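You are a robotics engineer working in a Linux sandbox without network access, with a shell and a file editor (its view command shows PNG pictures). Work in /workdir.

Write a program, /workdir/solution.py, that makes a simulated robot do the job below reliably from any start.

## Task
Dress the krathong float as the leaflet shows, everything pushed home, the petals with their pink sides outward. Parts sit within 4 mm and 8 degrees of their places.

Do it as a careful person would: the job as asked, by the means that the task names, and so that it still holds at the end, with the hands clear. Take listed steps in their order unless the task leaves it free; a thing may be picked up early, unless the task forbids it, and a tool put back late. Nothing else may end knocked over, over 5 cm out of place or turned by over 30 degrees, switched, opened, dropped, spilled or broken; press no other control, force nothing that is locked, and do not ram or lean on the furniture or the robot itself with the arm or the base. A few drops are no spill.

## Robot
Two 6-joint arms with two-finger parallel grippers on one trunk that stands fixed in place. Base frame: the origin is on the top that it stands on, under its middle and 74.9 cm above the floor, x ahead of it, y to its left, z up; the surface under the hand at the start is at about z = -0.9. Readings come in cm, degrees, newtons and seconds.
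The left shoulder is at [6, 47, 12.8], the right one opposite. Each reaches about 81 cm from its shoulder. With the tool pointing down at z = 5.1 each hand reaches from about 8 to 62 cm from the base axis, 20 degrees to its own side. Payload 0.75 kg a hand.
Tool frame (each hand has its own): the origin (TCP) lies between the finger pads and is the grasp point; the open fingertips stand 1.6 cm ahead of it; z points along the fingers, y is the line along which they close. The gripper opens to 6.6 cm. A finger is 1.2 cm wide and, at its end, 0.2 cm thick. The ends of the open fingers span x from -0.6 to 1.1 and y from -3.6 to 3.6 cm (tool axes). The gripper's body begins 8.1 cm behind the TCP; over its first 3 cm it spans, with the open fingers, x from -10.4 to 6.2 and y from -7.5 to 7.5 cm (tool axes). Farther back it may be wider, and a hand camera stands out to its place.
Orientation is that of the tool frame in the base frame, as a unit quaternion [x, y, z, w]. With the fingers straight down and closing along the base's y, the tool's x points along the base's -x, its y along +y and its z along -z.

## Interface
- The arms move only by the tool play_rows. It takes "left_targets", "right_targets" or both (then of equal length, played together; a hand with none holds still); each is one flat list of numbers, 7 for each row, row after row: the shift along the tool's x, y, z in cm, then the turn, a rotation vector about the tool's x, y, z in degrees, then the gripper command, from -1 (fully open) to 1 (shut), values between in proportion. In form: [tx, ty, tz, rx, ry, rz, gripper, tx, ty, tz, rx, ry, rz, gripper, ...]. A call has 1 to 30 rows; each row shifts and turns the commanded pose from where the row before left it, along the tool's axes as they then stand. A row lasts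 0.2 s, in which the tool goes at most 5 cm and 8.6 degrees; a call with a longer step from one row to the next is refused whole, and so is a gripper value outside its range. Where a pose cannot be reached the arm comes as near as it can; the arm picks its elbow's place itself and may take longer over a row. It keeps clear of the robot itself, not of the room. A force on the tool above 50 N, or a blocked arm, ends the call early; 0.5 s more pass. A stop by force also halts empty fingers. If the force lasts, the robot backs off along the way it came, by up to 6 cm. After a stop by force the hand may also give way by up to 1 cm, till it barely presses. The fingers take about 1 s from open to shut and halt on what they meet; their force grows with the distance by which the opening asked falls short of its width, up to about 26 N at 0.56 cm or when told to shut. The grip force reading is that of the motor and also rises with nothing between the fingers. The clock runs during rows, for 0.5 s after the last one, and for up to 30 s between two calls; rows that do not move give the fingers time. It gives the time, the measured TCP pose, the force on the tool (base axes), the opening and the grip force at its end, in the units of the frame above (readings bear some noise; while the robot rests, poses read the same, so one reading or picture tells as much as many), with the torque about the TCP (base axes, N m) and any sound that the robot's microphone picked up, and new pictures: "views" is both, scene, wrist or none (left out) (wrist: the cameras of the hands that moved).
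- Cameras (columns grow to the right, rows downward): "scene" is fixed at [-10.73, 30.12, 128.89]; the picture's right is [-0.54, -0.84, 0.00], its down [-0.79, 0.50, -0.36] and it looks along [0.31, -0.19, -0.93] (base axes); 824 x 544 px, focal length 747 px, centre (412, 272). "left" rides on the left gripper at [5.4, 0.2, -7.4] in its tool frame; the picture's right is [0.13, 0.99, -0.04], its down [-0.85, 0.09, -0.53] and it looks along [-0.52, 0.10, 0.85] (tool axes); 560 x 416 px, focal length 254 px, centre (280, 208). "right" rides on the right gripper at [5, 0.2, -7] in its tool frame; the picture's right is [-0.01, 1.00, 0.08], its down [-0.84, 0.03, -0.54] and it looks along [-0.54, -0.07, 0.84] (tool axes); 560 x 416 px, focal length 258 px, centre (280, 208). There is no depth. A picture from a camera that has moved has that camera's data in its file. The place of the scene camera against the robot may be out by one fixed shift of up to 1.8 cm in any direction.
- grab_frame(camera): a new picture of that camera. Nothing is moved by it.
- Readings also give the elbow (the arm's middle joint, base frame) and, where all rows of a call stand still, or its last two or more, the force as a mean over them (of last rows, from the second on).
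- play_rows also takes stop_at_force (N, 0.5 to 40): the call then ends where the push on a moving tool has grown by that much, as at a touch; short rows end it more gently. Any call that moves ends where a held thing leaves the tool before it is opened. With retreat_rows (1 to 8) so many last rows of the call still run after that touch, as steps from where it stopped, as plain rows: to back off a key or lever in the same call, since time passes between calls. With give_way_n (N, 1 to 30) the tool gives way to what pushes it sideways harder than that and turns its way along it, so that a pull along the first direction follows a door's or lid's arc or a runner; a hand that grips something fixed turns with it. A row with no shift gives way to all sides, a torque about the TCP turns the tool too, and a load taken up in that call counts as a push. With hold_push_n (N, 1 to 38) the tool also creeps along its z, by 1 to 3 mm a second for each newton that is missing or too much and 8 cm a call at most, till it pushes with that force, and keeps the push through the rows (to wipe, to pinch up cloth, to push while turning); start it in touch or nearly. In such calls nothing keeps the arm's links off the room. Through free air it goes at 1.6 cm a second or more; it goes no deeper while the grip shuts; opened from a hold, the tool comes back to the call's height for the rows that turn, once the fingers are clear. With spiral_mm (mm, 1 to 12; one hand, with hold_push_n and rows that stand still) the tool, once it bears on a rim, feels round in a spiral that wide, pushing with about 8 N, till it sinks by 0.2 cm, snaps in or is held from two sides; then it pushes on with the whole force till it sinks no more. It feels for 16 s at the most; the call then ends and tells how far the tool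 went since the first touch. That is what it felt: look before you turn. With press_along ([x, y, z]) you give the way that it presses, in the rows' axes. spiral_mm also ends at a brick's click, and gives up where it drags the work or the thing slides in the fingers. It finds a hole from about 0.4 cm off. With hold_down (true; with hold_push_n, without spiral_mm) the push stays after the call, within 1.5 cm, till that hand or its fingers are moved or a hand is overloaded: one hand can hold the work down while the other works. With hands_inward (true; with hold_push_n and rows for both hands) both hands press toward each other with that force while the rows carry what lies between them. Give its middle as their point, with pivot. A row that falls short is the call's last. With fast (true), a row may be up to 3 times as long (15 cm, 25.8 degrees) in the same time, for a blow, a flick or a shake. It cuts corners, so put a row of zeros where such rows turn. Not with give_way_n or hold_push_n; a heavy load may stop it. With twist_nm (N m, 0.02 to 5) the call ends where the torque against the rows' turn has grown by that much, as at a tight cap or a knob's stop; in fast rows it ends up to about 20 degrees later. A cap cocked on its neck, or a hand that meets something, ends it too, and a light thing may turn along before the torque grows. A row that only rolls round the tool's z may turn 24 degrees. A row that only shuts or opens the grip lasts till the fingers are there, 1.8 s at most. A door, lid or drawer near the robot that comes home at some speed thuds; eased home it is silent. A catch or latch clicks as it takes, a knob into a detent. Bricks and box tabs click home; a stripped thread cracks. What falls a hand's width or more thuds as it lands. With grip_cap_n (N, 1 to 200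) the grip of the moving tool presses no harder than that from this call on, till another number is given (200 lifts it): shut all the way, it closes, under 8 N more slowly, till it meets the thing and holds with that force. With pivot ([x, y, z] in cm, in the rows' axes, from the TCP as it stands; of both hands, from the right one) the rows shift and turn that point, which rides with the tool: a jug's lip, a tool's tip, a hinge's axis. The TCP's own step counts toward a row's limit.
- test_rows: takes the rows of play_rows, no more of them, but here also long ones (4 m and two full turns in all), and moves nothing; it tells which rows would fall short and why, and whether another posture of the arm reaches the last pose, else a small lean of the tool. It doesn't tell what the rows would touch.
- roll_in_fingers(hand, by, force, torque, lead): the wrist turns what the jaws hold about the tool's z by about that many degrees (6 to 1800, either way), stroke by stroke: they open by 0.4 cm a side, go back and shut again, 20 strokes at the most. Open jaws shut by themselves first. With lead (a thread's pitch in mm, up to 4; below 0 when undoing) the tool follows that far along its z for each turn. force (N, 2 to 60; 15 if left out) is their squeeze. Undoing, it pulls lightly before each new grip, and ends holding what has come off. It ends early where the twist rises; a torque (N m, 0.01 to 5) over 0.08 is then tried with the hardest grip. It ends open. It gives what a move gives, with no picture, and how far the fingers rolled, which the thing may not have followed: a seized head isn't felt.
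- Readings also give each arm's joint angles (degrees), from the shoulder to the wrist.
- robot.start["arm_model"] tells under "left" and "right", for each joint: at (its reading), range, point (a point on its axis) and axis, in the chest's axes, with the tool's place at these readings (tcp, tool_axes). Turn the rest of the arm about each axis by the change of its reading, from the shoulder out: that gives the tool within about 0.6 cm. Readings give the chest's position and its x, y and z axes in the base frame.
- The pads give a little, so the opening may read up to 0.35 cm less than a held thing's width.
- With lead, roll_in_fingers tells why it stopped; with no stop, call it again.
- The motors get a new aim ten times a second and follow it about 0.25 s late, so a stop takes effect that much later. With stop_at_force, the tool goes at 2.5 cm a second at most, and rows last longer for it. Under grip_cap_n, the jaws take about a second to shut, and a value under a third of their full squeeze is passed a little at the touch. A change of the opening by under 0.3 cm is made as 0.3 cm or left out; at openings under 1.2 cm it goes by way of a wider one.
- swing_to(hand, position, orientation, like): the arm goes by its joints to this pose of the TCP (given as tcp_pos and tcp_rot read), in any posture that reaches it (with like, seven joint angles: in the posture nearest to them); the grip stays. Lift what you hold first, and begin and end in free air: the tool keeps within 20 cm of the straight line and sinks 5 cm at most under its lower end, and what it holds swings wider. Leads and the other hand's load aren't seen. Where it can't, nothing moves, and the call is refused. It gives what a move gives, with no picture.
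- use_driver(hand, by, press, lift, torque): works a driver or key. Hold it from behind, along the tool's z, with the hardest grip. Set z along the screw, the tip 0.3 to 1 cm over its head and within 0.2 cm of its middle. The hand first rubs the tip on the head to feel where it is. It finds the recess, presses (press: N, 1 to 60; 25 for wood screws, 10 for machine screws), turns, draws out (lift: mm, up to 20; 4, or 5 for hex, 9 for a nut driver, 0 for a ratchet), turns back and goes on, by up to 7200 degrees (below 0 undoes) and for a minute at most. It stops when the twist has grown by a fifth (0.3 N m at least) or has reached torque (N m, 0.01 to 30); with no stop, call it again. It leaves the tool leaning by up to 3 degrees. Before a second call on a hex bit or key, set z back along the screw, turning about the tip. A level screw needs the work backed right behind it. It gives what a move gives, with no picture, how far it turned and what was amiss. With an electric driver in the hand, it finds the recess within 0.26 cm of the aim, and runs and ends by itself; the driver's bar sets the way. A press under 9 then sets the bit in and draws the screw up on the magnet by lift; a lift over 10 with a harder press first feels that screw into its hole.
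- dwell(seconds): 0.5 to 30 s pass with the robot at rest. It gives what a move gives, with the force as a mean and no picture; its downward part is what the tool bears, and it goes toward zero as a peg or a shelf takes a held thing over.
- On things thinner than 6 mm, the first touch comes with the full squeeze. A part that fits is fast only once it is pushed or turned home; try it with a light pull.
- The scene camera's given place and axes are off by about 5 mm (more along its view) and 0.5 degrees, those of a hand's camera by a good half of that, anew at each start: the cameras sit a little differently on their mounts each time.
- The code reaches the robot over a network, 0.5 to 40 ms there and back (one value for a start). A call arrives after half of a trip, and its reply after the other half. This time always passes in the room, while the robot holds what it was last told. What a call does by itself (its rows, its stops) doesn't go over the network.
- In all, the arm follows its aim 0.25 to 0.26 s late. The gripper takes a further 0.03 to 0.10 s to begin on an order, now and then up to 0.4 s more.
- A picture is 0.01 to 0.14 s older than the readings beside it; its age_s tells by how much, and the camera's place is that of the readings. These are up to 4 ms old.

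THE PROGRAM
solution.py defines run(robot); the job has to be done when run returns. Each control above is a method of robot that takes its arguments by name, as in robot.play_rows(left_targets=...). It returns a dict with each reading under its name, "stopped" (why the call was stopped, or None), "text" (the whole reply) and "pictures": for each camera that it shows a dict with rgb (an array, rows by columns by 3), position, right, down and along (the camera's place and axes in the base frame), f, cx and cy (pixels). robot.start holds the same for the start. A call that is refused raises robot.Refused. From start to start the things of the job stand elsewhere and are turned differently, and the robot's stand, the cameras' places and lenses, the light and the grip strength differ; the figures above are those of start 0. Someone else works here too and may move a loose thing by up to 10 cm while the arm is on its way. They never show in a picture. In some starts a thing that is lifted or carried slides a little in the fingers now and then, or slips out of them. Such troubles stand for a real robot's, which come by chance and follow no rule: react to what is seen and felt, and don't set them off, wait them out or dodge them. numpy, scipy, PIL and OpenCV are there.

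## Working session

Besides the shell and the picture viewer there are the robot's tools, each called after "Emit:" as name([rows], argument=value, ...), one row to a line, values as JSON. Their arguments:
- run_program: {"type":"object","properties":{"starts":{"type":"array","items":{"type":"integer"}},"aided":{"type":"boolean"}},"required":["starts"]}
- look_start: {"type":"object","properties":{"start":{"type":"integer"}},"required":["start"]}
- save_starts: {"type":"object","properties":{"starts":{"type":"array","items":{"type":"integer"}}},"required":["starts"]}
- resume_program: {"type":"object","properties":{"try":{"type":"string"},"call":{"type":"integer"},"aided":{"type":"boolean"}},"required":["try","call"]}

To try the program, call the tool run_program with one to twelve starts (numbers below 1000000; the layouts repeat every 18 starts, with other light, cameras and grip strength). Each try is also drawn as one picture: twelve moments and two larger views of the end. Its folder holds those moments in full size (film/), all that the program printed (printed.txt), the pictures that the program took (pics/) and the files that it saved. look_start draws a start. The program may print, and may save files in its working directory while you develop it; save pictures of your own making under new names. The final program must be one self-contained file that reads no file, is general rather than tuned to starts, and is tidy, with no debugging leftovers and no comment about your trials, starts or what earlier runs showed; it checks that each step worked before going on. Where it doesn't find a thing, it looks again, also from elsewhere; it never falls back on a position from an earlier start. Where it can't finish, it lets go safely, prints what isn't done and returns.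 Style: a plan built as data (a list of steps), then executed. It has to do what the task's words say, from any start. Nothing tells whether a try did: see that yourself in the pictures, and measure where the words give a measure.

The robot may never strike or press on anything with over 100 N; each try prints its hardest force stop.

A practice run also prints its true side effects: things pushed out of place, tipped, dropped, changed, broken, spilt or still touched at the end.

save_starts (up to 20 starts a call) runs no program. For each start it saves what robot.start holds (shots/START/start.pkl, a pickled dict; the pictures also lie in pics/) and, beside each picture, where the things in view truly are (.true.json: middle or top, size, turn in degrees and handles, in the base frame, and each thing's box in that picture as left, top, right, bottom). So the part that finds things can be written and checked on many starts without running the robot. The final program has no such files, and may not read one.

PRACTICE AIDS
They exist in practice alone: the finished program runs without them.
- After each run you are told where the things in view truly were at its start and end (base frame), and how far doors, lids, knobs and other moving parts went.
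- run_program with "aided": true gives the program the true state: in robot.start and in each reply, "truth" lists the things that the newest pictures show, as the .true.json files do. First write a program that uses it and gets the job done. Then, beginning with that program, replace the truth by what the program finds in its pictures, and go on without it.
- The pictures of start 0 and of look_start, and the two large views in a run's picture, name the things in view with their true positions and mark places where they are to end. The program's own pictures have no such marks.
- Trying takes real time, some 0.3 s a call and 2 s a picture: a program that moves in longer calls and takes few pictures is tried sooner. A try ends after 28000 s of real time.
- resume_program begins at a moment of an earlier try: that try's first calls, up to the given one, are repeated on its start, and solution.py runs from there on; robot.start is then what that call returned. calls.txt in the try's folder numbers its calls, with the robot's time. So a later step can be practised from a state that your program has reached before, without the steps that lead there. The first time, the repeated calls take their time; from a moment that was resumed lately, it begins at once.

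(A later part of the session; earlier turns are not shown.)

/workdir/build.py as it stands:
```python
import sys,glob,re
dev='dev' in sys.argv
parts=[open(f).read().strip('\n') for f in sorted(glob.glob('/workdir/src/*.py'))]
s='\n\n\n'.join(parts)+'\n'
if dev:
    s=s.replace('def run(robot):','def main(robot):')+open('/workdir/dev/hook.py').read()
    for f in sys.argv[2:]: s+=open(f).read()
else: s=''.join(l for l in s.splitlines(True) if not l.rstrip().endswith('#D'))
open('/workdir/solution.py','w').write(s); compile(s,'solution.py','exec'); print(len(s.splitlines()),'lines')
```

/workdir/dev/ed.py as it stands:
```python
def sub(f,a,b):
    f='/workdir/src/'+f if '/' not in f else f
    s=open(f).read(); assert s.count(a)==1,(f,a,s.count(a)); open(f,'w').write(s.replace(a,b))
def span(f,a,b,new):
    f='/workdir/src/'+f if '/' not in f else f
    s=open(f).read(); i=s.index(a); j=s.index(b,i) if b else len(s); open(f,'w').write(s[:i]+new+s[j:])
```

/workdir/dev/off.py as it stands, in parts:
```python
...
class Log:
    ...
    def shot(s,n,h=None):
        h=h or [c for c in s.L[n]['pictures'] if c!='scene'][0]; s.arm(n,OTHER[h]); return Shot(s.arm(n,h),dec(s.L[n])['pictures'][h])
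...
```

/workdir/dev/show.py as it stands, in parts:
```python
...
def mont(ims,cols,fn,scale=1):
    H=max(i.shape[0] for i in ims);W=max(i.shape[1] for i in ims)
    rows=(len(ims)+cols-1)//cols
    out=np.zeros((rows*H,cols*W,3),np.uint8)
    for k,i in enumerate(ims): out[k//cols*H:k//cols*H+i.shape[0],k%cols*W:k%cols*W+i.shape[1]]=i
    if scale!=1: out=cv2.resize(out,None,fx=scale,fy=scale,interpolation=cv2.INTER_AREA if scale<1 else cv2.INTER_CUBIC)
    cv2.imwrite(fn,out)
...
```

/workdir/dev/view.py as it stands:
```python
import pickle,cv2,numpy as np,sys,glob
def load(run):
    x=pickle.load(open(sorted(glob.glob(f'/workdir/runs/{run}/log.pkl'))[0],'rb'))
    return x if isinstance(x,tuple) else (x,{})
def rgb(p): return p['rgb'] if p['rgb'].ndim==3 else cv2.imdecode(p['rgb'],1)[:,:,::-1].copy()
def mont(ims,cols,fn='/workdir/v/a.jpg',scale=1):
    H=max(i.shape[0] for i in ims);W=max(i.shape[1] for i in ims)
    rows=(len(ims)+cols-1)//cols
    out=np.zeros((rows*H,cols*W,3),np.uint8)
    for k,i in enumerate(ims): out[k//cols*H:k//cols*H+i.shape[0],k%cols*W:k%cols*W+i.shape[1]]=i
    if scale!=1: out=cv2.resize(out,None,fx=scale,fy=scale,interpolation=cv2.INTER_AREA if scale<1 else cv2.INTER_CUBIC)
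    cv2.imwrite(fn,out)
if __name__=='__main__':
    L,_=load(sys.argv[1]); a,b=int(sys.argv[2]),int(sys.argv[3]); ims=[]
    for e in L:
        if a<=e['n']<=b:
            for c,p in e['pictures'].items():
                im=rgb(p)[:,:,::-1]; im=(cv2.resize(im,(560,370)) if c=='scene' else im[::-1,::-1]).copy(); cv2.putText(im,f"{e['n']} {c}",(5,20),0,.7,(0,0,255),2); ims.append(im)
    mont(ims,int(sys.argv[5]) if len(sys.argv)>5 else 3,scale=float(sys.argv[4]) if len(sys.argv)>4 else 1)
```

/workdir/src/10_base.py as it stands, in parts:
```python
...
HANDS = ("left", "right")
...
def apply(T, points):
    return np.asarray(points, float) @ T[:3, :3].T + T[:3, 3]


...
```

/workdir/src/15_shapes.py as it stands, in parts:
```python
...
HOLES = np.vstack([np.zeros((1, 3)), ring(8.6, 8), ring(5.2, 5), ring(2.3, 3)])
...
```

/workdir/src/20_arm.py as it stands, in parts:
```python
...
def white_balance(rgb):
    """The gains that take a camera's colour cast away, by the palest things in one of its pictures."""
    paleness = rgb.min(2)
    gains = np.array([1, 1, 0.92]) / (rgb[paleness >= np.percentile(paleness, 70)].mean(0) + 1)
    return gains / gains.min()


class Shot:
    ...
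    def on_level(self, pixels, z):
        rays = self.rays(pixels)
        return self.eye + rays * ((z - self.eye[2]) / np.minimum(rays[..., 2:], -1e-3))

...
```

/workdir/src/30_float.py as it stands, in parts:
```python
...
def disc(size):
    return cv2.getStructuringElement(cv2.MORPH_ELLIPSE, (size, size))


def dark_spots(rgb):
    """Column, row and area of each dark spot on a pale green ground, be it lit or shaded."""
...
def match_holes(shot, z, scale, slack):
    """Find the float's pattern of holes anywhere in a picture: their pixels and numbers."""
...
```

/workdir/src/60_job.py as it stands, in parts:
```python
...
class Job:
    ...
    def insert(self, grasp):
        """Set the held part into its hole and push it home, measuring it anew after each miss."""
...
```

View /workdir/v/a.jpg

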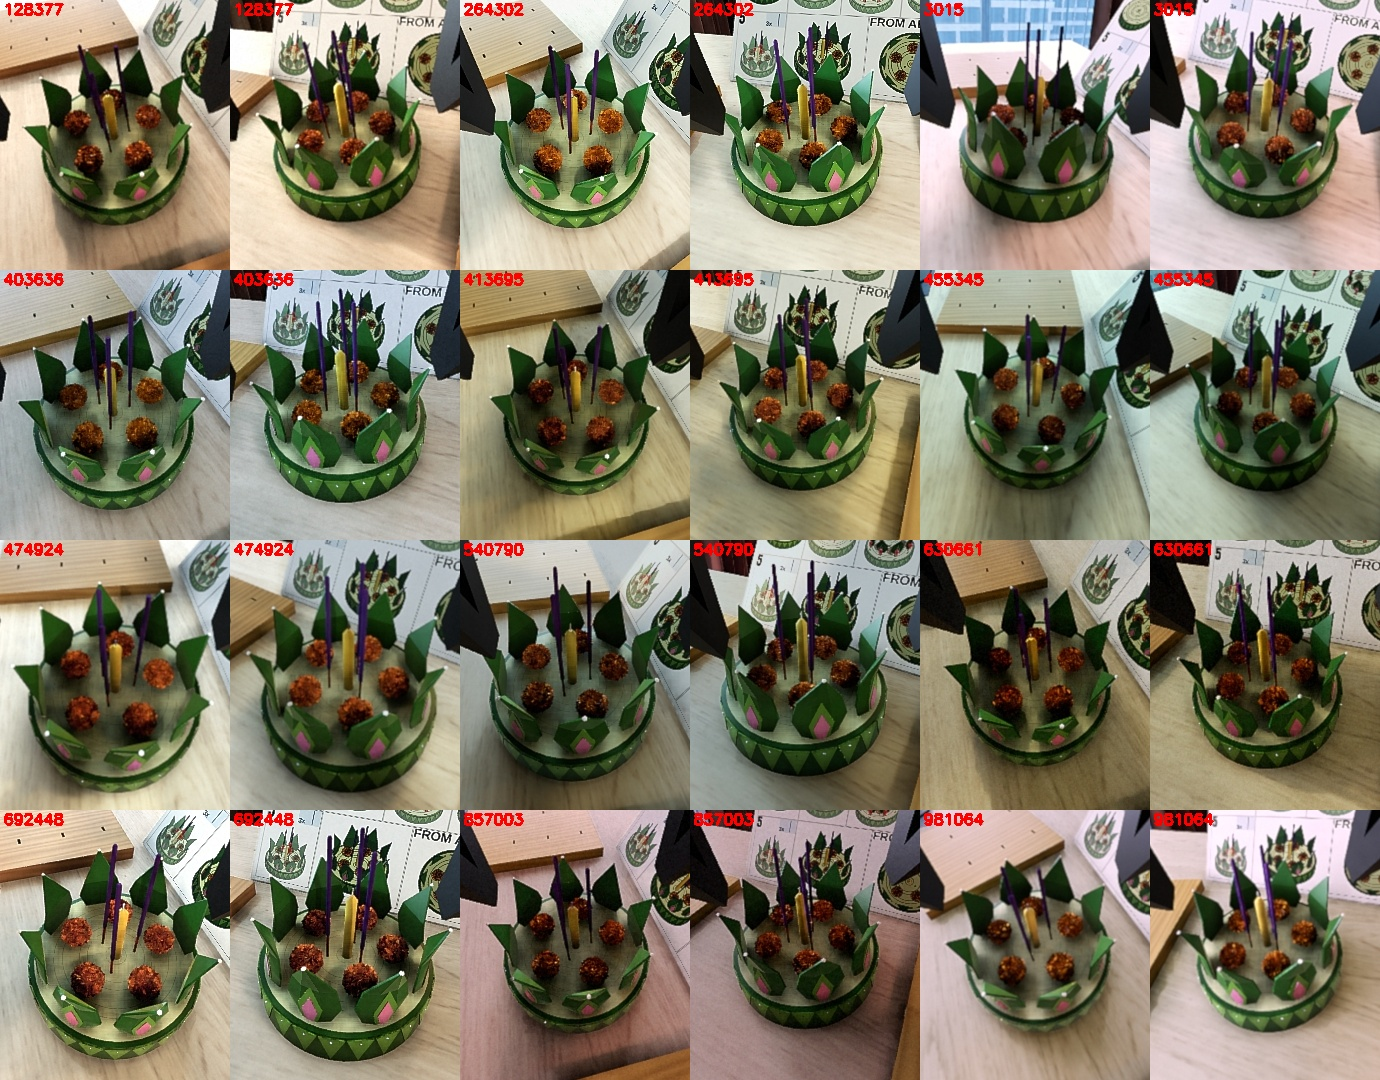

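```bash
cd /workdir && head -90 runs/043_start413695/trace.txt | cut -c1-120 | awk '{ if ($3=="sight") printf "%s:%s%s ", $1, substr($4,1,1), $5; else print }'; cat src/30_float.py; ls -la runs/043_start413695/log.pkl
```

```text
0 0 STEP wake
2 1 STEP find_float
5 4 find left [ 0  2  3  4  6  7 10 13 14 15 16]
5 4 STEP learn_arms
8:l9 10:l6 12:l7 14:l5 16:l6 19:r16 21:r16 23:r16 25:r16 27:r16 29:r14 31:r17 33:r16 36:l9 38:l6 40:l10 40 103 TROUBLE the float's holes don't fit together from view to view
40 103 STEP wake
42 105 STEP find_float
44 109 find left [ 0  2  3  6  7  8  9 10 12 13 14 15 16]
44 109 STEP learn_arms
46:l8 48:l7 50:l7 52:l6 54:l6 57:r16 59:r17 61:r16 63:r16 65:r17 67:r15 69:r16 71:r17 74:l6 76:l6 78:l8 78 203 TROUBLE the float's holes don't fit together from view to view
78 203 STEP wake
80 206 STEP find_float
82 210 find left [ 0  2  3  4  6  7  8  9 10 12 13 14 15 16]
82 210 STEP learn_arms
84:l9 86:l5 88:l5 90:l6 92:l8 95:r16 97:r16 99:r16 101:r16 103:r16 105:r14 107:r17 109:r16 112:l8 114:l8 116:l12 116 304 TROUBLE the float's holes don't fit together from view to view
116 304 STEP wake
118 306 STEP find_float
120 310 find left [ 0  2  3  4  6  7  8  9 10 12 13 14 15 16]
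120 310 STEP learn_arms
122:l9 124:l6 126:l6 128:l9 130:l7 133:r16 135:r16 137:r16 139:r16 141:r15 143:r15 145:r17 147:r16 150:l8 152:l9 154:l13 154 403 cal [37.35  0.2   3.52] 4.12 91.98 0.16 12 [0.8, 1.9]
154 403 STEP survey
163 434 leaflet 995 [-0.86 -0.03  0.5 ] -19.26 20.13 [ 49.24  26.91  -0.16  65.98  27.46  28.58  50.71 -17.46  -0.16  67
173 465 rack [33.23 31.24  1.04] [30.62 24.77] 572.84
173 465 rack [ 35.88 -24.12   1.04] [26.91 30.17] 615.34
173 465 stand petal [44.42 26.73  0.25] -178.21 0.72 0.66 [26, 23, 43, 40]
173 465 stand petal [44.01 36.94  0.29] -175.79 0.7 0.72 [40, 42, 26, 36]

# ---------------------------------------------------------------- the float's holes

# How far each joint's zero, seat and tilt, then the camera's seat, tilt and focal length may be off.
ERROR_SPREAD = np.concatenate([[zero * DEG] + [0.08] * 3 + [0.15 * DEG] * 3 for zero in (2.5, 0.6, 0.4, 4, 3, 4)]
                              + [[0.25] * 3 + [0.3 * DEG] * 3 + [0.004]])


def disc(size):
    return cv2.getStructuringElement(cv2.MORPH_ELLIPSE, (size, size))


def dark_spots(rgb):
    """Column, row and area of each dark spot on a pale green ground, be it lit or shaded."""
    rgb, spots = rgb.astype(np.float32), []
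    r, g, b = cv2.split(cv2.GaussianBlur(rgb, (0, 0), 1))
    pale = (g > 35) & (0.55 * g < r) & (r < 1.15 * g) & (b < 1.08 * g)
    for size, level in [(37, 0.55), (37, 0.3), (11, 0.6), (7, 0.75)]:
        dark = rgb[:, :, 1] < level * cv2.morphologyEx(g, cv2.MORPH_CLOSE, np.ones((size, size)))
        _, labels, stats, middles = cv2.connectedComponentsWithStats(dark.astype(np.uint8))
        for i, (x, y, w, h, area) in enumerate(stats):
            window = np.s_[y - 5:y + h + 5, x - 5:x + w + 5]
            if not 2 <= area <= 1200 or pale[window].shape != (h + 10, w + 10) or pale[window].mean() < 0.4:
                continue
            ink = spot_ink(rgb[window], pale[window], (labels[window] == i).astype(np.uint8))
            if ink.sum() > 1 and all(np.hypot(*(middles[i] - spot[:2])) > 2 + spot[2] ** 0.5 for spot in spots):
                rows, columns = np.mgrid[window]
                spots.append([(ink * columns).sum() / ink.sum(), (ink * rows).sum() / ink.sum(), ink.sum()])
    return np.array(spots).reshape(-1, 3)


def spot_ink(patch, pale, core):
    """How dark each pixel of a spot is against the ground next to it; nothing where that isn't of one colour."""
    inner = cv2.dilate(core, disc(5)) > 0
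    around = (cv2.dilate(core, disc(9)) > 0) & ~inner
    (r, g, _), ink = patch[around].T, np.zeros(core.shape)
    if pale[around].mean() > 0.7 and g.std() < (0.35 if np.log((r + 10) / (g + 10)).std() < 0.07 else 0.13) * g.mean():
        weights = cdist(np.argwhere(inner), np.argwhere(around)) ** -4
        light = (patch[inner][:, 1] * weights.sum(1) / (weights @ g)) ** 2.2  # blur keeps the sum of this
        ink[inner] = np.clip((0.85 - light) / 0.8, 0, 1)
    return ink


def spots_on_level(shot, z):
    """The dark spots' pixels, their places on a level as complex numbers, and the holes they may be."""
    spots = dark_spots(shot.rgb)
    places = shot.on_level(spots[:, :2], z)
    depth = (places - shot.eye) @ shot.camera[:3, 2]
    shares = (np.abs(depth) ** 3 / (shot.f ** 2 * abs(shot.eye[2] - z)))[:, None] / HOLE_AREAS  # of a pixel in a hole
    ground = cv2.medianBlur(shot.rgb, 15)[spots[:, 1].astype(int), spots[:, 0].astype(int)].min(1, keepdims=True)
    least, most = spots[:, 2:], (spots[:, 2:] ** 0.5 + 1.5 * (ground > 248)) ** 2  # glare eats into a spot
    return spots[:, :2], places[:, 0] + 1j * places[:, 1], (least * shares < 1.82) & (most * shares > 0.45)


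def match_holes(shot, z, scale, slack):
    """Find the float's pattern of holes anywhere in a picture: their pixels and numbers."""
    pixels, places, may_be = spots_on_level(shot, z)
    pattern = (HOLES[:, 0] + 1j * HOLES[:, 1]) * scale
    lone = np.sum(np.abs(places[:, None] - places) < 1.7, axis=1) < 3  # spots of print come in crowds
    hole, spot = np.nonzero(may_be.T & lone)
    a, b = np.triu_indices(len(spot), 1)
    seen, known = places[spot[a]] - places[spot[b]], pattern[hole[a]] - pattern[hole[b]]
    fits = (np.abs(known) > 2) & (np.abs(np.abs(seen) - np.abs(known)) < slack * (0.6 + 0.15 * np.abs(known)))
    if not fits.any():
        return pixels[:0], hole[:0]
    turns, firsts = seen[fits] / known[fits], np.unique(hole, return_index=True)[1]
    misses = (np.abs(turn * (pattern[hole] - pattern[hole[i]]) + places[spot[i]] - places[spot])
              for turn, i in zip(turns, a[fits]))
    miss = min(misses, key=lambda miss: np.sum(np.minimum.reduceat(miss, firsts).clip(max=slack) ** 2))
    order = [i for i in np.argsort(miss) if miss[i] < slack]
    keep = [order[i] for i in np.unique(hole[order], return_index=True)[1]]
    return pixels[spot[keep]], hole[keep]


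def holes_nearby(shot, room):
    """The few holes that a slanting picture shows about where they are expected: their pixels and numbers."""
    pixels, _, may_be = spots_on_level(shot, room.top[2, 3])
    offs = pixels[:, None] - shot.project(apply(room.top, HOLES * room.scale))
    alike = [np.linalg.norm(offs - off, axis=2) < 2 for off in offs[may_be] if np.linalg.norm(off) < 16]
    spots, holes = np.nonzero(max(alike, key=np.sum, default=may_be & False))
    return pixels[spots], holes


def fit_flat(model, seen):
    """The level pose that carries model points onto seen ones."""
    m, s = model[:, 0] + 1j * model[:, 1], seen[:, 0] + 1j * seen[:, 1]
    yaw = np.angle(np.sum((s - s.mean()) * np.conj(m - m.mean())))
    shift = s.mean() - np.exp(1j * yaw) * m.mean()
    return flat_pose(shift.real, shift.imag, seen[0, 2], yaw)


def calibrate(arms, sightings, top, scale):
    """Fit the arms' errors and the float's pose and size to all sightings of its holes.

    Also gives how many pixels each sighting is left off by.
    """
    def misses(x):
        for arm, errors in zip(arms, x[5:].reshape(2, -1) * ERROR_SPREAD):
            if not np.array_equal(errors, arm.errors):
                arm.assume(errors)
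                for shot, _, _ in sightings:
                    if shot.arm is arm:
                        shot.place()
        places = apply(flat_pose(*x[:4]), HOLES * x[4])
        return [(shot.project(places[holes]) - pixels).ravel() for shot, pixels, holes in sightings]

    def costs(x, noise):
        off = np.concatenate(misses(x)) / noise
        return np.r_[x[5:], (x[4] - 0.96) / 0.05, off / (1 + (off / 2) ** 2) ** 0.3]

    x = np.r_[top[:3, 3], yaw_of(top), scale, np.concatenate([arm.errors / ERROR_SPREAD for arm in arms])]
    first = np.median(np.abs(np.concatenate(misses(x))))
    for noise in ([10, 0.25] if first > 3 else [0.25]):
        x = least_squares(costs, x, args=(noise,), max_nfev=8, ftol=1e-3).x
    return flat_pose(*x[:4]), x[4], np.array([np.median(np.abs(off)) for off in misses(x)])


def register(shot, room):
    """The float's pose as one picture has it, and the empty holes that were found near where they are expected."""
    pattern = HOLES * room.scale
    pixels, places, may_be = spots_on_level(shot, room.top[2, 3])
    may_be[:, list(room.seated())] = False
    away = np.where(may_be, np.abs(places[:, None] - apply(room.top, pattern) @ [1, 1j, 0]), np.inf)
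    spots, holes = np.nonzero((away < 1.0) & (away == away.min(0, initial=np.inf)))
    spread = np.array([0.25, 0.25, 0.06, 0.15 * DEG, 0.15 * DEG, 0.7 * DEG])

    def top(x):
        return room.top @ pose(x[:3] * spread[:3], rot(x[3:] * spread[3:]))

    def misses(x):
        return shot.project(apply(top(x), pattern[holes])) - pixels[spots]

    while len(holes):
        x = least_squares(lambda x: np.r_[x, misses(x).ravel() / 0.25], np.zeros(6)).x
        off = np.linalg.norm(misses(x), axis=1)
        if off.max() < 1.2:
            trace("register", holes, x * spread * [10, 10, 10, 57, 57, 57], off.max())  #D
            return top(x), holes
        spots, holes = np.delete(spots, off.argmax()), np.delete(holes, off.argmax())
    return room.top, holes
-rw-r--r-- 1 agent agent 86093867 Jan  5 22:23 runs/043_start413695/log.pkl
```

```bash
cd /workdir && sed -n 76,135p src/20_arm.py; cat > dev/u3.py <<'EOF'
exec(open('/workdir/dev/off.py').read())
lg=Log('043_start413695'); L=lg.L
print([a.gains for a in lg.arms.values()])
ims=[]
for n in (8,10,12,14,19,154):
    s=lg.shot(n); im=s.rgb[:,:,::-1].copy()
    r, g, b = cv2.split(cv2.GaussianBlur(s.rgb.astype(np.float32), (0, 0), 1))
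    pale = (g > 35) & (0.55 * g < r) & (r < 1.15 * g) & (b < 1.08 * g)
    for x,y,a in dark_spots(s.rgb): cv2.circle(im,(int(x),int(y)),8,(0,0,255),1)
    ims.append(im[60:340,130:430]); ims.append(cv2.cvtColor(pale.astype(np.uint8)*255,cv2.COLOR_GRAY2BGR)[60:340,130:430])
    print(n,s.rgb[190:200,300:310].mean((0,1)))
mont(ims,4)
import pickle; pickle.dump((L[:160],lg.ex),open('/workdir/old/l413695.pkl','wb'))
EOF
python dev/u3.py
```

```text
    """Moves one arm in true poses, making up for its joints' errors and friction."""

    OPEN = 6.6
    DRAG = 4.0  # the upward force in N that the joints' friction feigns while the tool comes down
    BURDEN = 14.5  # a pull in N that neither friction nor a part's weight explains

    def __init__(self, robot, hand):
        start = robot.start
        self.robot, self.hand, self.partner = robot, hand, None
        self.model = Chain(start["arm_model"][hand], np.array(start["chest position"]))
        self.side = np.sign(self.model.shoulder[1])
        self.sag = np.array([0, 1, 0.4, 0, 0, 0]) * DEG  # joint minus aim, without friction
        self.grip = -1.0
        self.kind = self.hold = None  # what it holds, and that part's pose in the tool frame
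        self.note(start)
        self.aim = self.q
        picture = start["pictures"][hand]
        self.focal, self.gains = picture["f"], white_balance(np.asarray(picture["rgb"]))
        self.field = picture["cy"] / self.focal  # the slope of the picture's upper edge
        self.mount = inv(self.model.forward(self.q)) @ camera_pose(picture)
        self.assume(np.zeros(49))

    def assume(self, errors):
        """Take these as the errors of the joints, of the camera's seat and of its focal length."""
        self.errors = errors
        self.chain = self.model.bent(errors[:42].reshape(6, 7))
        self.lens = self.mount @ pose(errors[42:45], rot(errors[45:48]))
        self.f = self.focal * (1 + errors[48])

    def note(self, reply):
        """Take in a reply's readings; the tool's pose adds digits to the joint angles."""
        h = self.hand
        self.width, self.push = reply[h + "_grip_width"], reply[h + "_contact_force"][2] - self.DRAG
        self.force = np.array(reply[h + "_contact_force"])  #D
        q = np.array(reply[h + "_joint angles"])[JOINTS] * DEG
        T, J = self.model.jacobian(q)
        turn = rotvec(Rotation.from_quat(reply[h + "_tcp_rot"]).as_matrix() @ T[:3, :3].T)
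        self.q = q + damped_step(J, np.r_[reply[h + "_tcp_pos"] - T[:3, 3], turn], 12, 15)

    @property
    def tool(self):
        return self.chain.forward(self.q)

    def view(self, target, heading, lean, roll, distance):
        """The tool pose that has a target so far from the camera, and ahead of the fingertips in its picture."""
        R = tool_axes(heading, lean, roll)
        eye = target - R @ self.lens[:3, :3] @ unit(np.array([0, -0.25, 1])) * distance
        return pose(eye - R @ self.lens[:3, 3], R)

    def look(self):
        return Shot(self, self.play([], still=2, views="wrist")["pictures"][self.hand])

    def resume(self):
        """Give the motors a known aim where the arm stands, since rows only count from the last one."""
        self.aim = self.q - self.sag
        T = self.model.forward(self.aim)
        try:
            self.note(self.robot.swing_to(
                hand=self.hand, position=T[:3, 3].tolist(), like=(np.insert(self.aim, 2, 0) / DEG).tolist(),
                orientation=Rotation.from_matrix(T[:3, :3]).as_quat().tolist()))
[array([1.  , 1.27, 1.49]), array([1.  , 1.03, 1.15])]
8 [214.74 220.96 163.46]
10 [208.6  211.61 161.34]
12 [181.26 188.92 127.23]
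14 [138.39 151.15 103.69]
19 [161.84 180.41 152.09]
154 [218.2  229.31 176.04]
```

View /workdir/v/a.jpg

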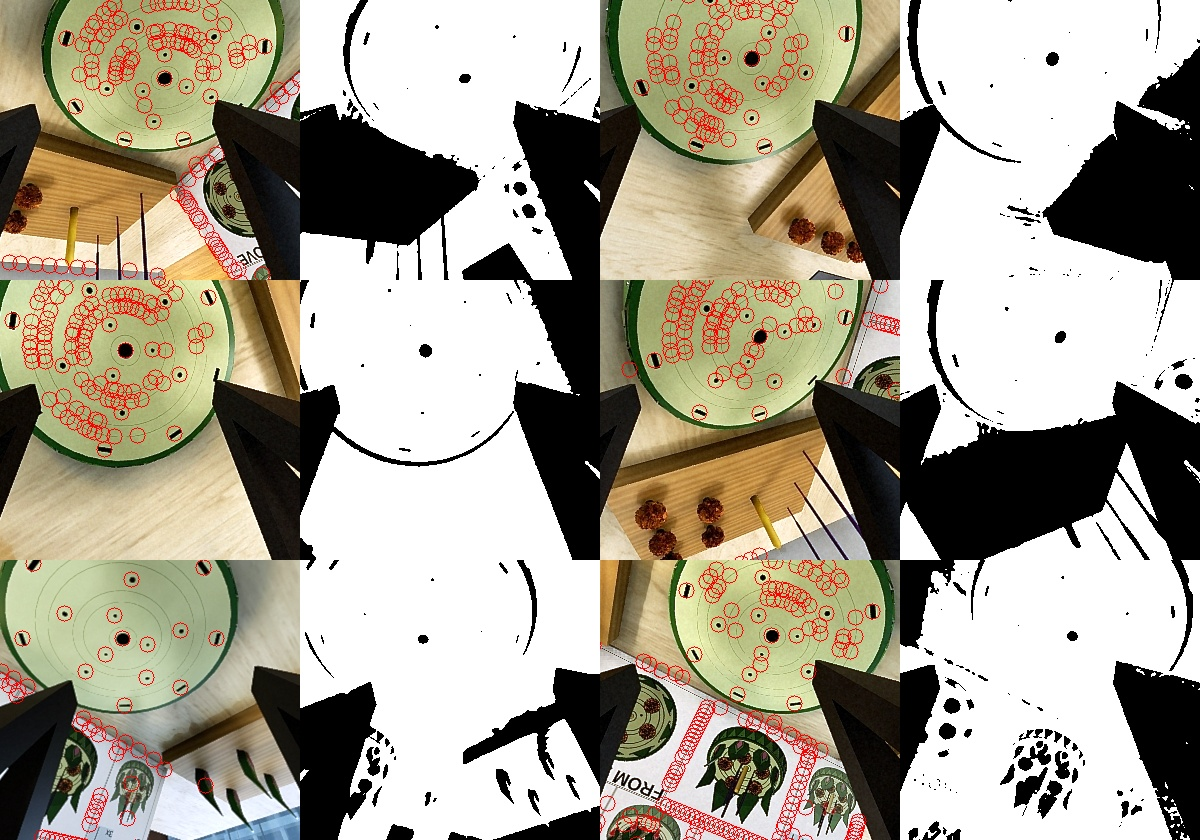

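```bash
cd /workdir && cat > dev/u4.py <<'EOF'
exec(open('/workdir/dev/off.py').read())
import pickle,gc
out={}
for d in sorted(glob.glob('/workdir/runs/043_*')):
    name=d.split('/')[-1]; lg=Log(name); L=lg.L
    ns=[e['n'] for e in L if e.get('state',{}).get('step') in('learn_arms','refine_arms','find_float')]
    st=[e for e in L if e.get('state',{}).get('step')=='pick'][0]['state']
    H=apply(st['top'],HOLES*st['s'])
    for h in HANDS:
        T=[];F=[]
        for n in ns:
            if h not in L[n]['pictures']: continue
            s=lg.shot(n); sp=dark_spots(s.rgb)
            g=cv2.GaussianBlur(s.rgb[:,:,1].astype(np.float32),(0,0),1); rel=cv2.erode(g/cv2.morphologyEx(g,cv2.MORPH_CLOSE,np.ones((11,11))).clip(1),disc(3))
            P=s.on_level(sp[:,:2],st['top'][2,3])
            for p,(x,y,a) in zip(P,sp):
                if np.linalg.norm(p-H[0])>9: continue
                dd=np.linalg.norm(H-p,axis=1)
                if dd.min()<.15:
                    if dd.argmin()>8: T.append((rel[int(y+.5),int(x+.5)],a))
                else: F.append((rel[int(y+.5),int(x+.5)],a))
        T=np.array(T);F=np.array(F).reshape(-1,2)
        print(name[9:],h,len(T),np.percentile(T[:,0],[50,95,100]),np.percentile(T[:,1],[0,5]),'| F',len(F),*([np.percentile(F[:,0],[0,5,50]),np.percentile(F[:,1],[50,95,100])] if len(F) else []))
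    del lg,L; gc.collect()
EOF
python dev/u4.py
```

```text
128377 left 139 [0.35 0.73 0.87] [1.66 5.37] | F 11 [0.67 0.71 0.78] [   7.58  759.43 1119.44]
128377 right 136 [0.49 0.82 0.91] [1.23 3.06] | F 15 [0.65 0.65 0.76] [  9.99 668.14 791.94]
264302 left 137 [0.5  0.78 0.89] [1.31 3.9 ] | F 17 [0.62 0.69 0.83] [  8.56 332.27 793.4 ]
264302 right 138 [0.27 0.69 0.87] [1.79 4.12] | F 16 [0.74 0.76 0.91] [  3.86 696.5  705.45]
3015 left 106 [0.59 0.85 0.92] [1.02 1.77] | F 18 [0.31 0.58 0.79] [  4.31  91.23 166.73]
3015 right 134 [0.58 0.83 0.88] [1.79 2.91] | F 27 [0.6  0.66 0.76] [  6.26 433.   670.2 ]
403636 left 134 [0.47 0.8  0.89] [1.8 3.7] | F 6 [0.75 0.75 0.83] [  5.1  157.12 207.54]
403636 right 140 [0.32 0.72 0.85] [2.28 5.35] | F 3 [0.83 0.84 0.84] [  5.36 499.13 554.  ]
413695 left 340 [0.21 0.52 0.81] [2.53 7.31] | F 3038 [0.61 0.87 0.91] [ 2.38  6.8  86.5 ]
413695 right 329 [0.36 0.67 0.87] [1.68 6.07] | F 15 [0.52 0.53 0.78] [ 15.6  585.24 739.62]
455345 left 134 [0.45 0.78 0.84] [2.42 4.4 ] | F 9 [0.5  0.58 0.75] [  6.85 490.05 591.65]
455345 right 138 [0.56 0.78 0.88] [1.66 3.94] | F 11 [0.68 0.69 0.74] [  8.13 350.81 689.73]
474924 left 138 [0.31 0.78 0.89] [1.53 4.42] | F 7 [0.75 0.77 0.84] [  4.43 250.27 354.33]
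474924 right 139 [0.37 0.75 0.85] [2.23 4.95] | F 13 [0.7  0.7  0.77] [   6.84  984.24 1055.56]
540790 left 134 [0.42 0.75 0.87] [1.72 4.68] | F 13 [0.54 0.57 0.73] [  9.08 185.51 439.82]
540790 right 131 [0.39 0.79 0.88] [1.61 3.87] | F 11 [0.15 0.26 0.88] [  3.44 244.38 452.84]
630661 left 136 [0.48 0.79 0.9 ] [1.19 4.03] | F 5 [0.73 0.73 0.75] [  6.8  274.4  340.64]
630661 right 140 [0.4  0.77 0.9 ] [1.39 4.03] | F 6 [0.73 0.74 0.77] [  5.48 332.63 411.02]
692448 left 137 [0.2  0.65 0.79] [2.69 5.36] | F 762 [0.75 0.88 0.91] [  2.37   6.6  296.73]
692448 right 140 [0.19 0.59 0.74] [4.15 7.25] | F 267 [0.85 0.87 0.91] [  2.02   4.64 864.62]
857003 left 136 [0.38 0.82 0.88] [1.67 3.12] | F 8 [0.75 0.76 0.82] [4.6  7.43 7.44]
857003 right 140 [0.39 0.72 0.8 ] [3.26 5.28] | F 3 [0.8  0.8  0.81] [  5.64 411.97 457.11]
981064 left 141 [0.4  0.78 0.85] [2.13 3.6 ] | F 12 [0.11 0.48 0.89] [   4.9   885.54 1054.36]
981064 right 139 [0.59 0.8  0.84] [2.47 3.64] | F 11 [0.62 0.63 0.72] [ 6.33 11.07 11.14]
```

```bash
cd /workdir && python - <<'EOF'
import sys; sys.path.insert(0,'/workdir/dev')
from ed import *
sub('src/30_float.py','''        dark = rgb[:, :, 1] < level * cv2.morphologyEx(g, cv2.MORPH_CLOSE, np.ones((size, size)))
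''','''        ground = cv2.morphologyEx(g, cv2.MORPH_CLOSE, np.ones((size, size)))
        dark = (rgb[:, :, 1] < level * ground) & (g < FAINT * ground)  # the trunk's fine rings fade in the blur
''')
EOF
cat > dev/u5.py <<'EOF'
exec(open('/workdir/dev/off.py').read())
import gc
def trace(*a): pass
for d in sorted(glob.glob('/workdir/runs/043_*')):
    name=d.split('/')[-1]; lg=Log(name); L=lg.L
    st=[e for e in L if e.get('state',{}).get('step')=='pick'][0]['state']
    H=apply(st['top'],HOLES*st['s'])
    for h in HANDS:
        row=[]
        shots=[lg.shot(e['n']) for e in L if e.get('state',{}).get('step') in('learn_arms','refine_arms','find_float') and h in e['pictures']]
        for FAINT in (2,.9,.88,.86):
            t=f=m=0
            for s in shots:
                sp=dark_spots(s.rgb); P=s.on_level(sp[:,:2],st['top'][2,3]); D=cdist(P,H)
                t+=(D.min(1)<.15).sum(); f+=((D.min(1)>=.15)&(D[:,0]<9)).sum(); m+=len(match_holes(s,st['top'][2,3],st['s'],.8)[1])
            row.append((int(t),int(f),m))
        print(name[9:],h,len(shots),row,flush=True)
    del lg,L; gc.collect()
EOF
timeout 560 python dev/u5.py
```

```text
128377 left 18 [(274, 11, 270), (271, 11, 269), (270, 11, 268), (268, 12, 266)]
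128377 right 18 [(273, 15, 265), (269, 17, 262), (269, 17, 262), (265, 18, 260)]
264302 left 18 [(283, 17, 275), (279, 21, 276), (275, 20, 272), (274, 19, 270)]
264302 right 18 [(275, 16, 274), (272, 14, 271), (271, 13, 270), (271, 13, 271)]
3015 left 18 [(218, 18, 209), (214, 17, 207), (211, 16, 204), (208, 16, 202)]
3015 right 18 [(260, 27, 255), (260, 29, 255), (259, 28, 254), (257, 25, 252)]
403636 left 18 [(271, 6, 266), (270, 5, 266), (266, 8, 263), (265, 6, 262)]
403636 right 18 [(277, 3, 274), (277, 3, 274), (277, 3, 274), (276, 3, 274)]
413695 left 45 [(677, 3038, 382), (677, 895, 607), (677, 246, 655), (676, 63, 670)]
413695 right 42 [(664, 15, 665), (663, 18, 663), (664, 18, 664), (661, 17, 661)]
455345 left 18 [(266, 9, 261), (266, 9, 261), (266, 8, 261), (264, 9, 261)]
455345 right 18 [(282, 11, 280), (282, 10, 280), (280, 12, 278), (279, 10, 276)]
474924 left 18 [(279, 7, 277), (278, 7, 276), (276, 6, 274), (273, 6, 272)]
474924 right 18 [(263, 13, 259), (262, 14, 259), (262, 14, 259), (261, 14, 258)]
540790 left 18 [(271, 13, 272), (271, 14, 271), (270, 14, 271), (268, 13, 269)]
540790 right 17 [(254, 11, 253), (254, 8, 253), (253, 7, 252), (252, 6, 251)]
630661 left 18 [(274, 5, 272), (271, 6, 270), (270, 5, 270), (269, 6, 270)]
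630661 right 18 [(293, 6, 291), (292, 7, 289), (292, 8, 290), (291, 6, 289)]
692448 left 18 [(279, 762, 213), (279, 204, 264), (279, 47, 277), (279, 28, 277)]
692448 right 18 [(275, 267, 258), (275, 62, 271), (275, 17, 272), (275, 5, 273)]
857003 left 18 [(271, 8, 270), (269, 7, 268), (268, 6, 267), (267, 6, 266)]
857003 right 18 [(287, 3, 285), (287, 3, 286), (287, 3, 286), (287, 3, 286)]
981064 left 18 [(281, 12, 278), (280, 11, 278), (280, 10, 276), (278, 9, 275)]
981064 right 18 [(280, 11, 273), (280, 11, 273), (280, 11, 273), (280, 13, 275)]
```

```bash
cd /workdir && sed -i 's/FAINT \* ground/0.87 * ground/' src/30_float.py && python build.py && awk 'length>120' solution.py; ls shots | wc -l; ls shots/3050 shots/3050/pics; df -h /workdir | tail -1; du -sh runs shots
```

```text
1891 lines
178
shots/3050:
pics
start.pkl

shots/3050/pics:
000_left.json
000_left.png
000_left.true.json
000_right.json
000_right.png
000_right.true.json
000_scene.json
000_scene.png
000_scene.true.json
/dev/vda        252G  5.0G   77G   7% /
2.7G	runs
722M	shots
```

Emit:
save_starts(starts=[413695,692448,981064,4000,4001,4002,4003,4004,4005,4006,4007,4008,4009,4010,4011,4012,4013,4014,4015,4016])

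```text
shots/413695: start.pkl, pics/000_scene.true.json, pics/000_right.true.json, pics/000_left.true.json
shots/692448: start.pkl, pics/000_scene.true.json, pics/000_right.true.json, pics/000_left.true.json
shots/981064: start.pkl, pics/000_scene.true.json, pics/000_right.true.json, pics/000_left.true.json
shots/4000: start.pkl, pics/000_scene.true.json, pics/000_right.true.json, pics/000_left.true.json
shots/4001: start.pkl, pics/000_scene.true.json, pics/000_right.true.json, pics/000_left.true.json
shots/4002: start.pkl, pics/000_scene.true.json, pics/000_right.true.json, pics/000_left.true.json
shots/4003: start.pkl, pics/000_scene.true.json, pics/000_right.true.json, pics/000_left.true.json
shots/4004: start.pkl, pics/000_scene.true.json, pics/000_right.true.json, pics/000_left.true.json
shots/4005: start.pkl, pics/000_scene.true.json, pics/000_right.true.json, pics/000_left.true.json
shots/4006: start.pkl, pics/000_scene.true.json, pics/000_right.true.json, pics/000_left.true.json
shots/4007: start.pkl, pics/000_scene.true.json, pics/000_right.true.json, pics/000_left.true.json
shots/4008: start.pkl, pics/000_scene.true.json, pics/000_right.true.json, pics/000_left.true.json
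shots/4009: start.pkl, pics/000_scene.true.json, pics/000_right.true.json, pics/000_left.true.json
shots/4010: start.pkl, pics/000_scene.true.json, pics/000_right.true.json, pics/000_left.true.json
shots/4011: start.pkl, pics/000_scene.true.json, pics/000_right.true.json, pics/000_left.true.json
shots/4012: start.pkl, pics/000_scene.true.json, pics/000_right.true.json, pics/000_left.true.json
shots/4013: start.pkl, pics/000_scene.true.json, pics/000_right.true.json, pics/000_left.true.json
shots/4014: start.pkl, pics/000_scene.true.json, pics/000_right.true.json, pics/000_left.true.json
shots/4015: start.pkl, pics/000_scene.true.json, pics/000_right.true.json, pics/000_left.true.json
shots/4016: start.pkl, pics/000_scene.true.json, pics/000_right.true.json, pics/000_left.true.json
```

```bash
cd /workdir && diff -r src old/src043; cat > dev/u6.py <<'EOF'
exec(open('/workdir/dev/off.py').read())
import os,json
done={int(d.split('start')[-1]) for d in glob.glob('/workdir/runs/0[2-9]*_start*')}
rows=[]
for d in sorted(glob.glob('/workdir/shots/*')):
    n=int(os.path.basename(d))
    for h in HANDS:
        f=f'{d}/pics/000_{h}.png'
        if not os.path.exists(f): continue
        raw=cv2.imread(f)[:,:,::-1]; gains=white_balance(raw); im=np.minimum(raw*gains,255).astype(np.float32); g=im[:,:,1]
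        def grad(x): return np.hypot(np.diff(x,axis=0)[:,1:],np.diff(x,axis=1)[1:])
        sharp=np.percentile(grad(g),99.5)/np.percentile(grad(cv2.GaussianBlur(g,(0,0),2)),99.5)
        noise=np.median(np.abs(g-cv2.GaussianBlur(g,(0,0),1.2)))/np.median(g)*100
        sat=np.percentile((im.max(2)-im.min(2))/(im.max(2)+30),92)
        rows.append((n,h,sharp,noise,sat,np.percentile(g,70),(raw.min(2)>248).mean(),np.ptp(gains)))
for i,k in enumerate('sharp noise sat bright glare cast'.split()):
    r=sorted(rows,key=lambda r:r[i+2]); fm=lambda x:'%d%s%s:%.2f'%(x[0],x[1][0],'*' if x[0] in done else '',x[i+2])
    print(k,'med %.2f'%r[len(r)//2][i+2]); print('  lo',*map(fm,r[:8])); print('  hi',*map(fm,r[::-1][:8])); print('  ref',*[fm(x) for x in rows if x[0]>9999])
EOF
python dev/u6.py
```

```text
diff -r src/30_float.py old/src043/30_float.py
19,20c19
<         ground = cv2.morphologyEx(g, cv2.MORPH_CLOSE, np.ones((size, size)))
<         dark = (rgb[:, :, 1] < level * ground) & (g < 0.87 * ground)  # the trunk's fine rings fade in the blur
---
>         dark = rgb[:, :, 1] < level * cv2.morphologyEx(g, cv2.MORPH_CLOSE, np.ones((size, size)))
sharp med 3.26
  lo 3058l*:1.88 4006l:1.94 3084l:1.94 4003l:1.95 4016l:1.97 1053r*:1.98 1047r:1.99 1019r*:1.99
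  hi 1054l:6.62 3055l:6.55 3082l*:6.32 3070l:6.18 3042l:6.15 1027r:5.99 1001l:5.97 3021r*:5.95
  ref 413695l*:5.54 413695r*:3.40 692448l*:5.58 692448r*:4.68 981064l*:3.97 981064r*:2.44
noise med 1.12
  lo 3015l*:0.00 4010l:0.43 3000r*:0.46 4007l:0.53 4006l:0.54 3049l:0.56 10l:0.56 1037l:0.57
  hi 3076l:2.17 413695l*:2.10 3004l:2.00 1045r*:1.99 3083r:1.97 3013r:1.95 12r:1.88 4000l:1.85
  ref 413695l*:2.10 413695r*:0.94 692448l*:1.25 692448r*:1.30 981064l*:0.94 981064r*:0.73
sat med 0.49
  lo 3015l*:0.34 2002l*:0.39 1007l:0.39 3000l*:0.39 3001l:0.39 692448l*:0.39 3071l:0.39 3016l:0.40
  hi 3036r:0.61 3011r:0.61 3041r:0.60 4001r:0.59 1059r*:0.59 4002r:0.59 4003r:0.58 3095r:0.58
  ref 413695l*:0.52 413695r*:0.48 692448l*:0.39 692448r*:0.44 981064l*:0.44 981064r*:0.52
bright med 172.74
  lo 3033l*:108.20 3078r*:112.00 4016l:118.77 3051r:121.00 3017l*:123.98 12r:126.00 1028l:126.71 3087l:127.00
  hi 3015l*:255.00 3000r*:255.00 1055l*:255.00 3007l:236.75 14l:236.52 3015r*:236.37 3082l*:234.18 4010l:233.84
  ref 413695l*:172.34 413695r*:178.43 692448l*:145.14 692448r*:186.37 981064l*:191.34 981064r*:190.36
glare med 0.00
  lo 1r:0.00 10r:0.00 1000r:0.00 1001r:0.00 1002r:0.00 1003r:0.00 1004l:0.00 1005l:0.00
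  hi 3015l*:0.49 3000r*:0.20 1055l*:0.16 3002l:0.13 1044r:0.12 14l:0.10 4010l:0.09 3082l*:0.09
  ref 413695l*:0.00 413695r*:0.00 692448l*:0.00 692448r*:0.00 981064l*:0.00 981064r*:0.00
cast med 0.07
  lo 4007l:0.00 3093r:0.01 3026r:0.01 1045r*:0.01 1054r:0.01 2006r*:0.01 3090l:0.01 3026l:0.01
  hi 2002l*:1.01 413695l*:0.49 3037r*:0.28 3058r*:0.27 2006l*:0.27 1024l*:0.26 3076l:0.24 4003r:0.24
  ref 413695l*:0.49 413695r*:0.15 692448l*:0.08 692448r*:0.07 981064l*:0.05 981064r*:0.08
```

```bash
cd /workdir && cp solution.py old/clean044.py && cp -r src old/src044 && python build.py dev
```

```text
1961 lines
```

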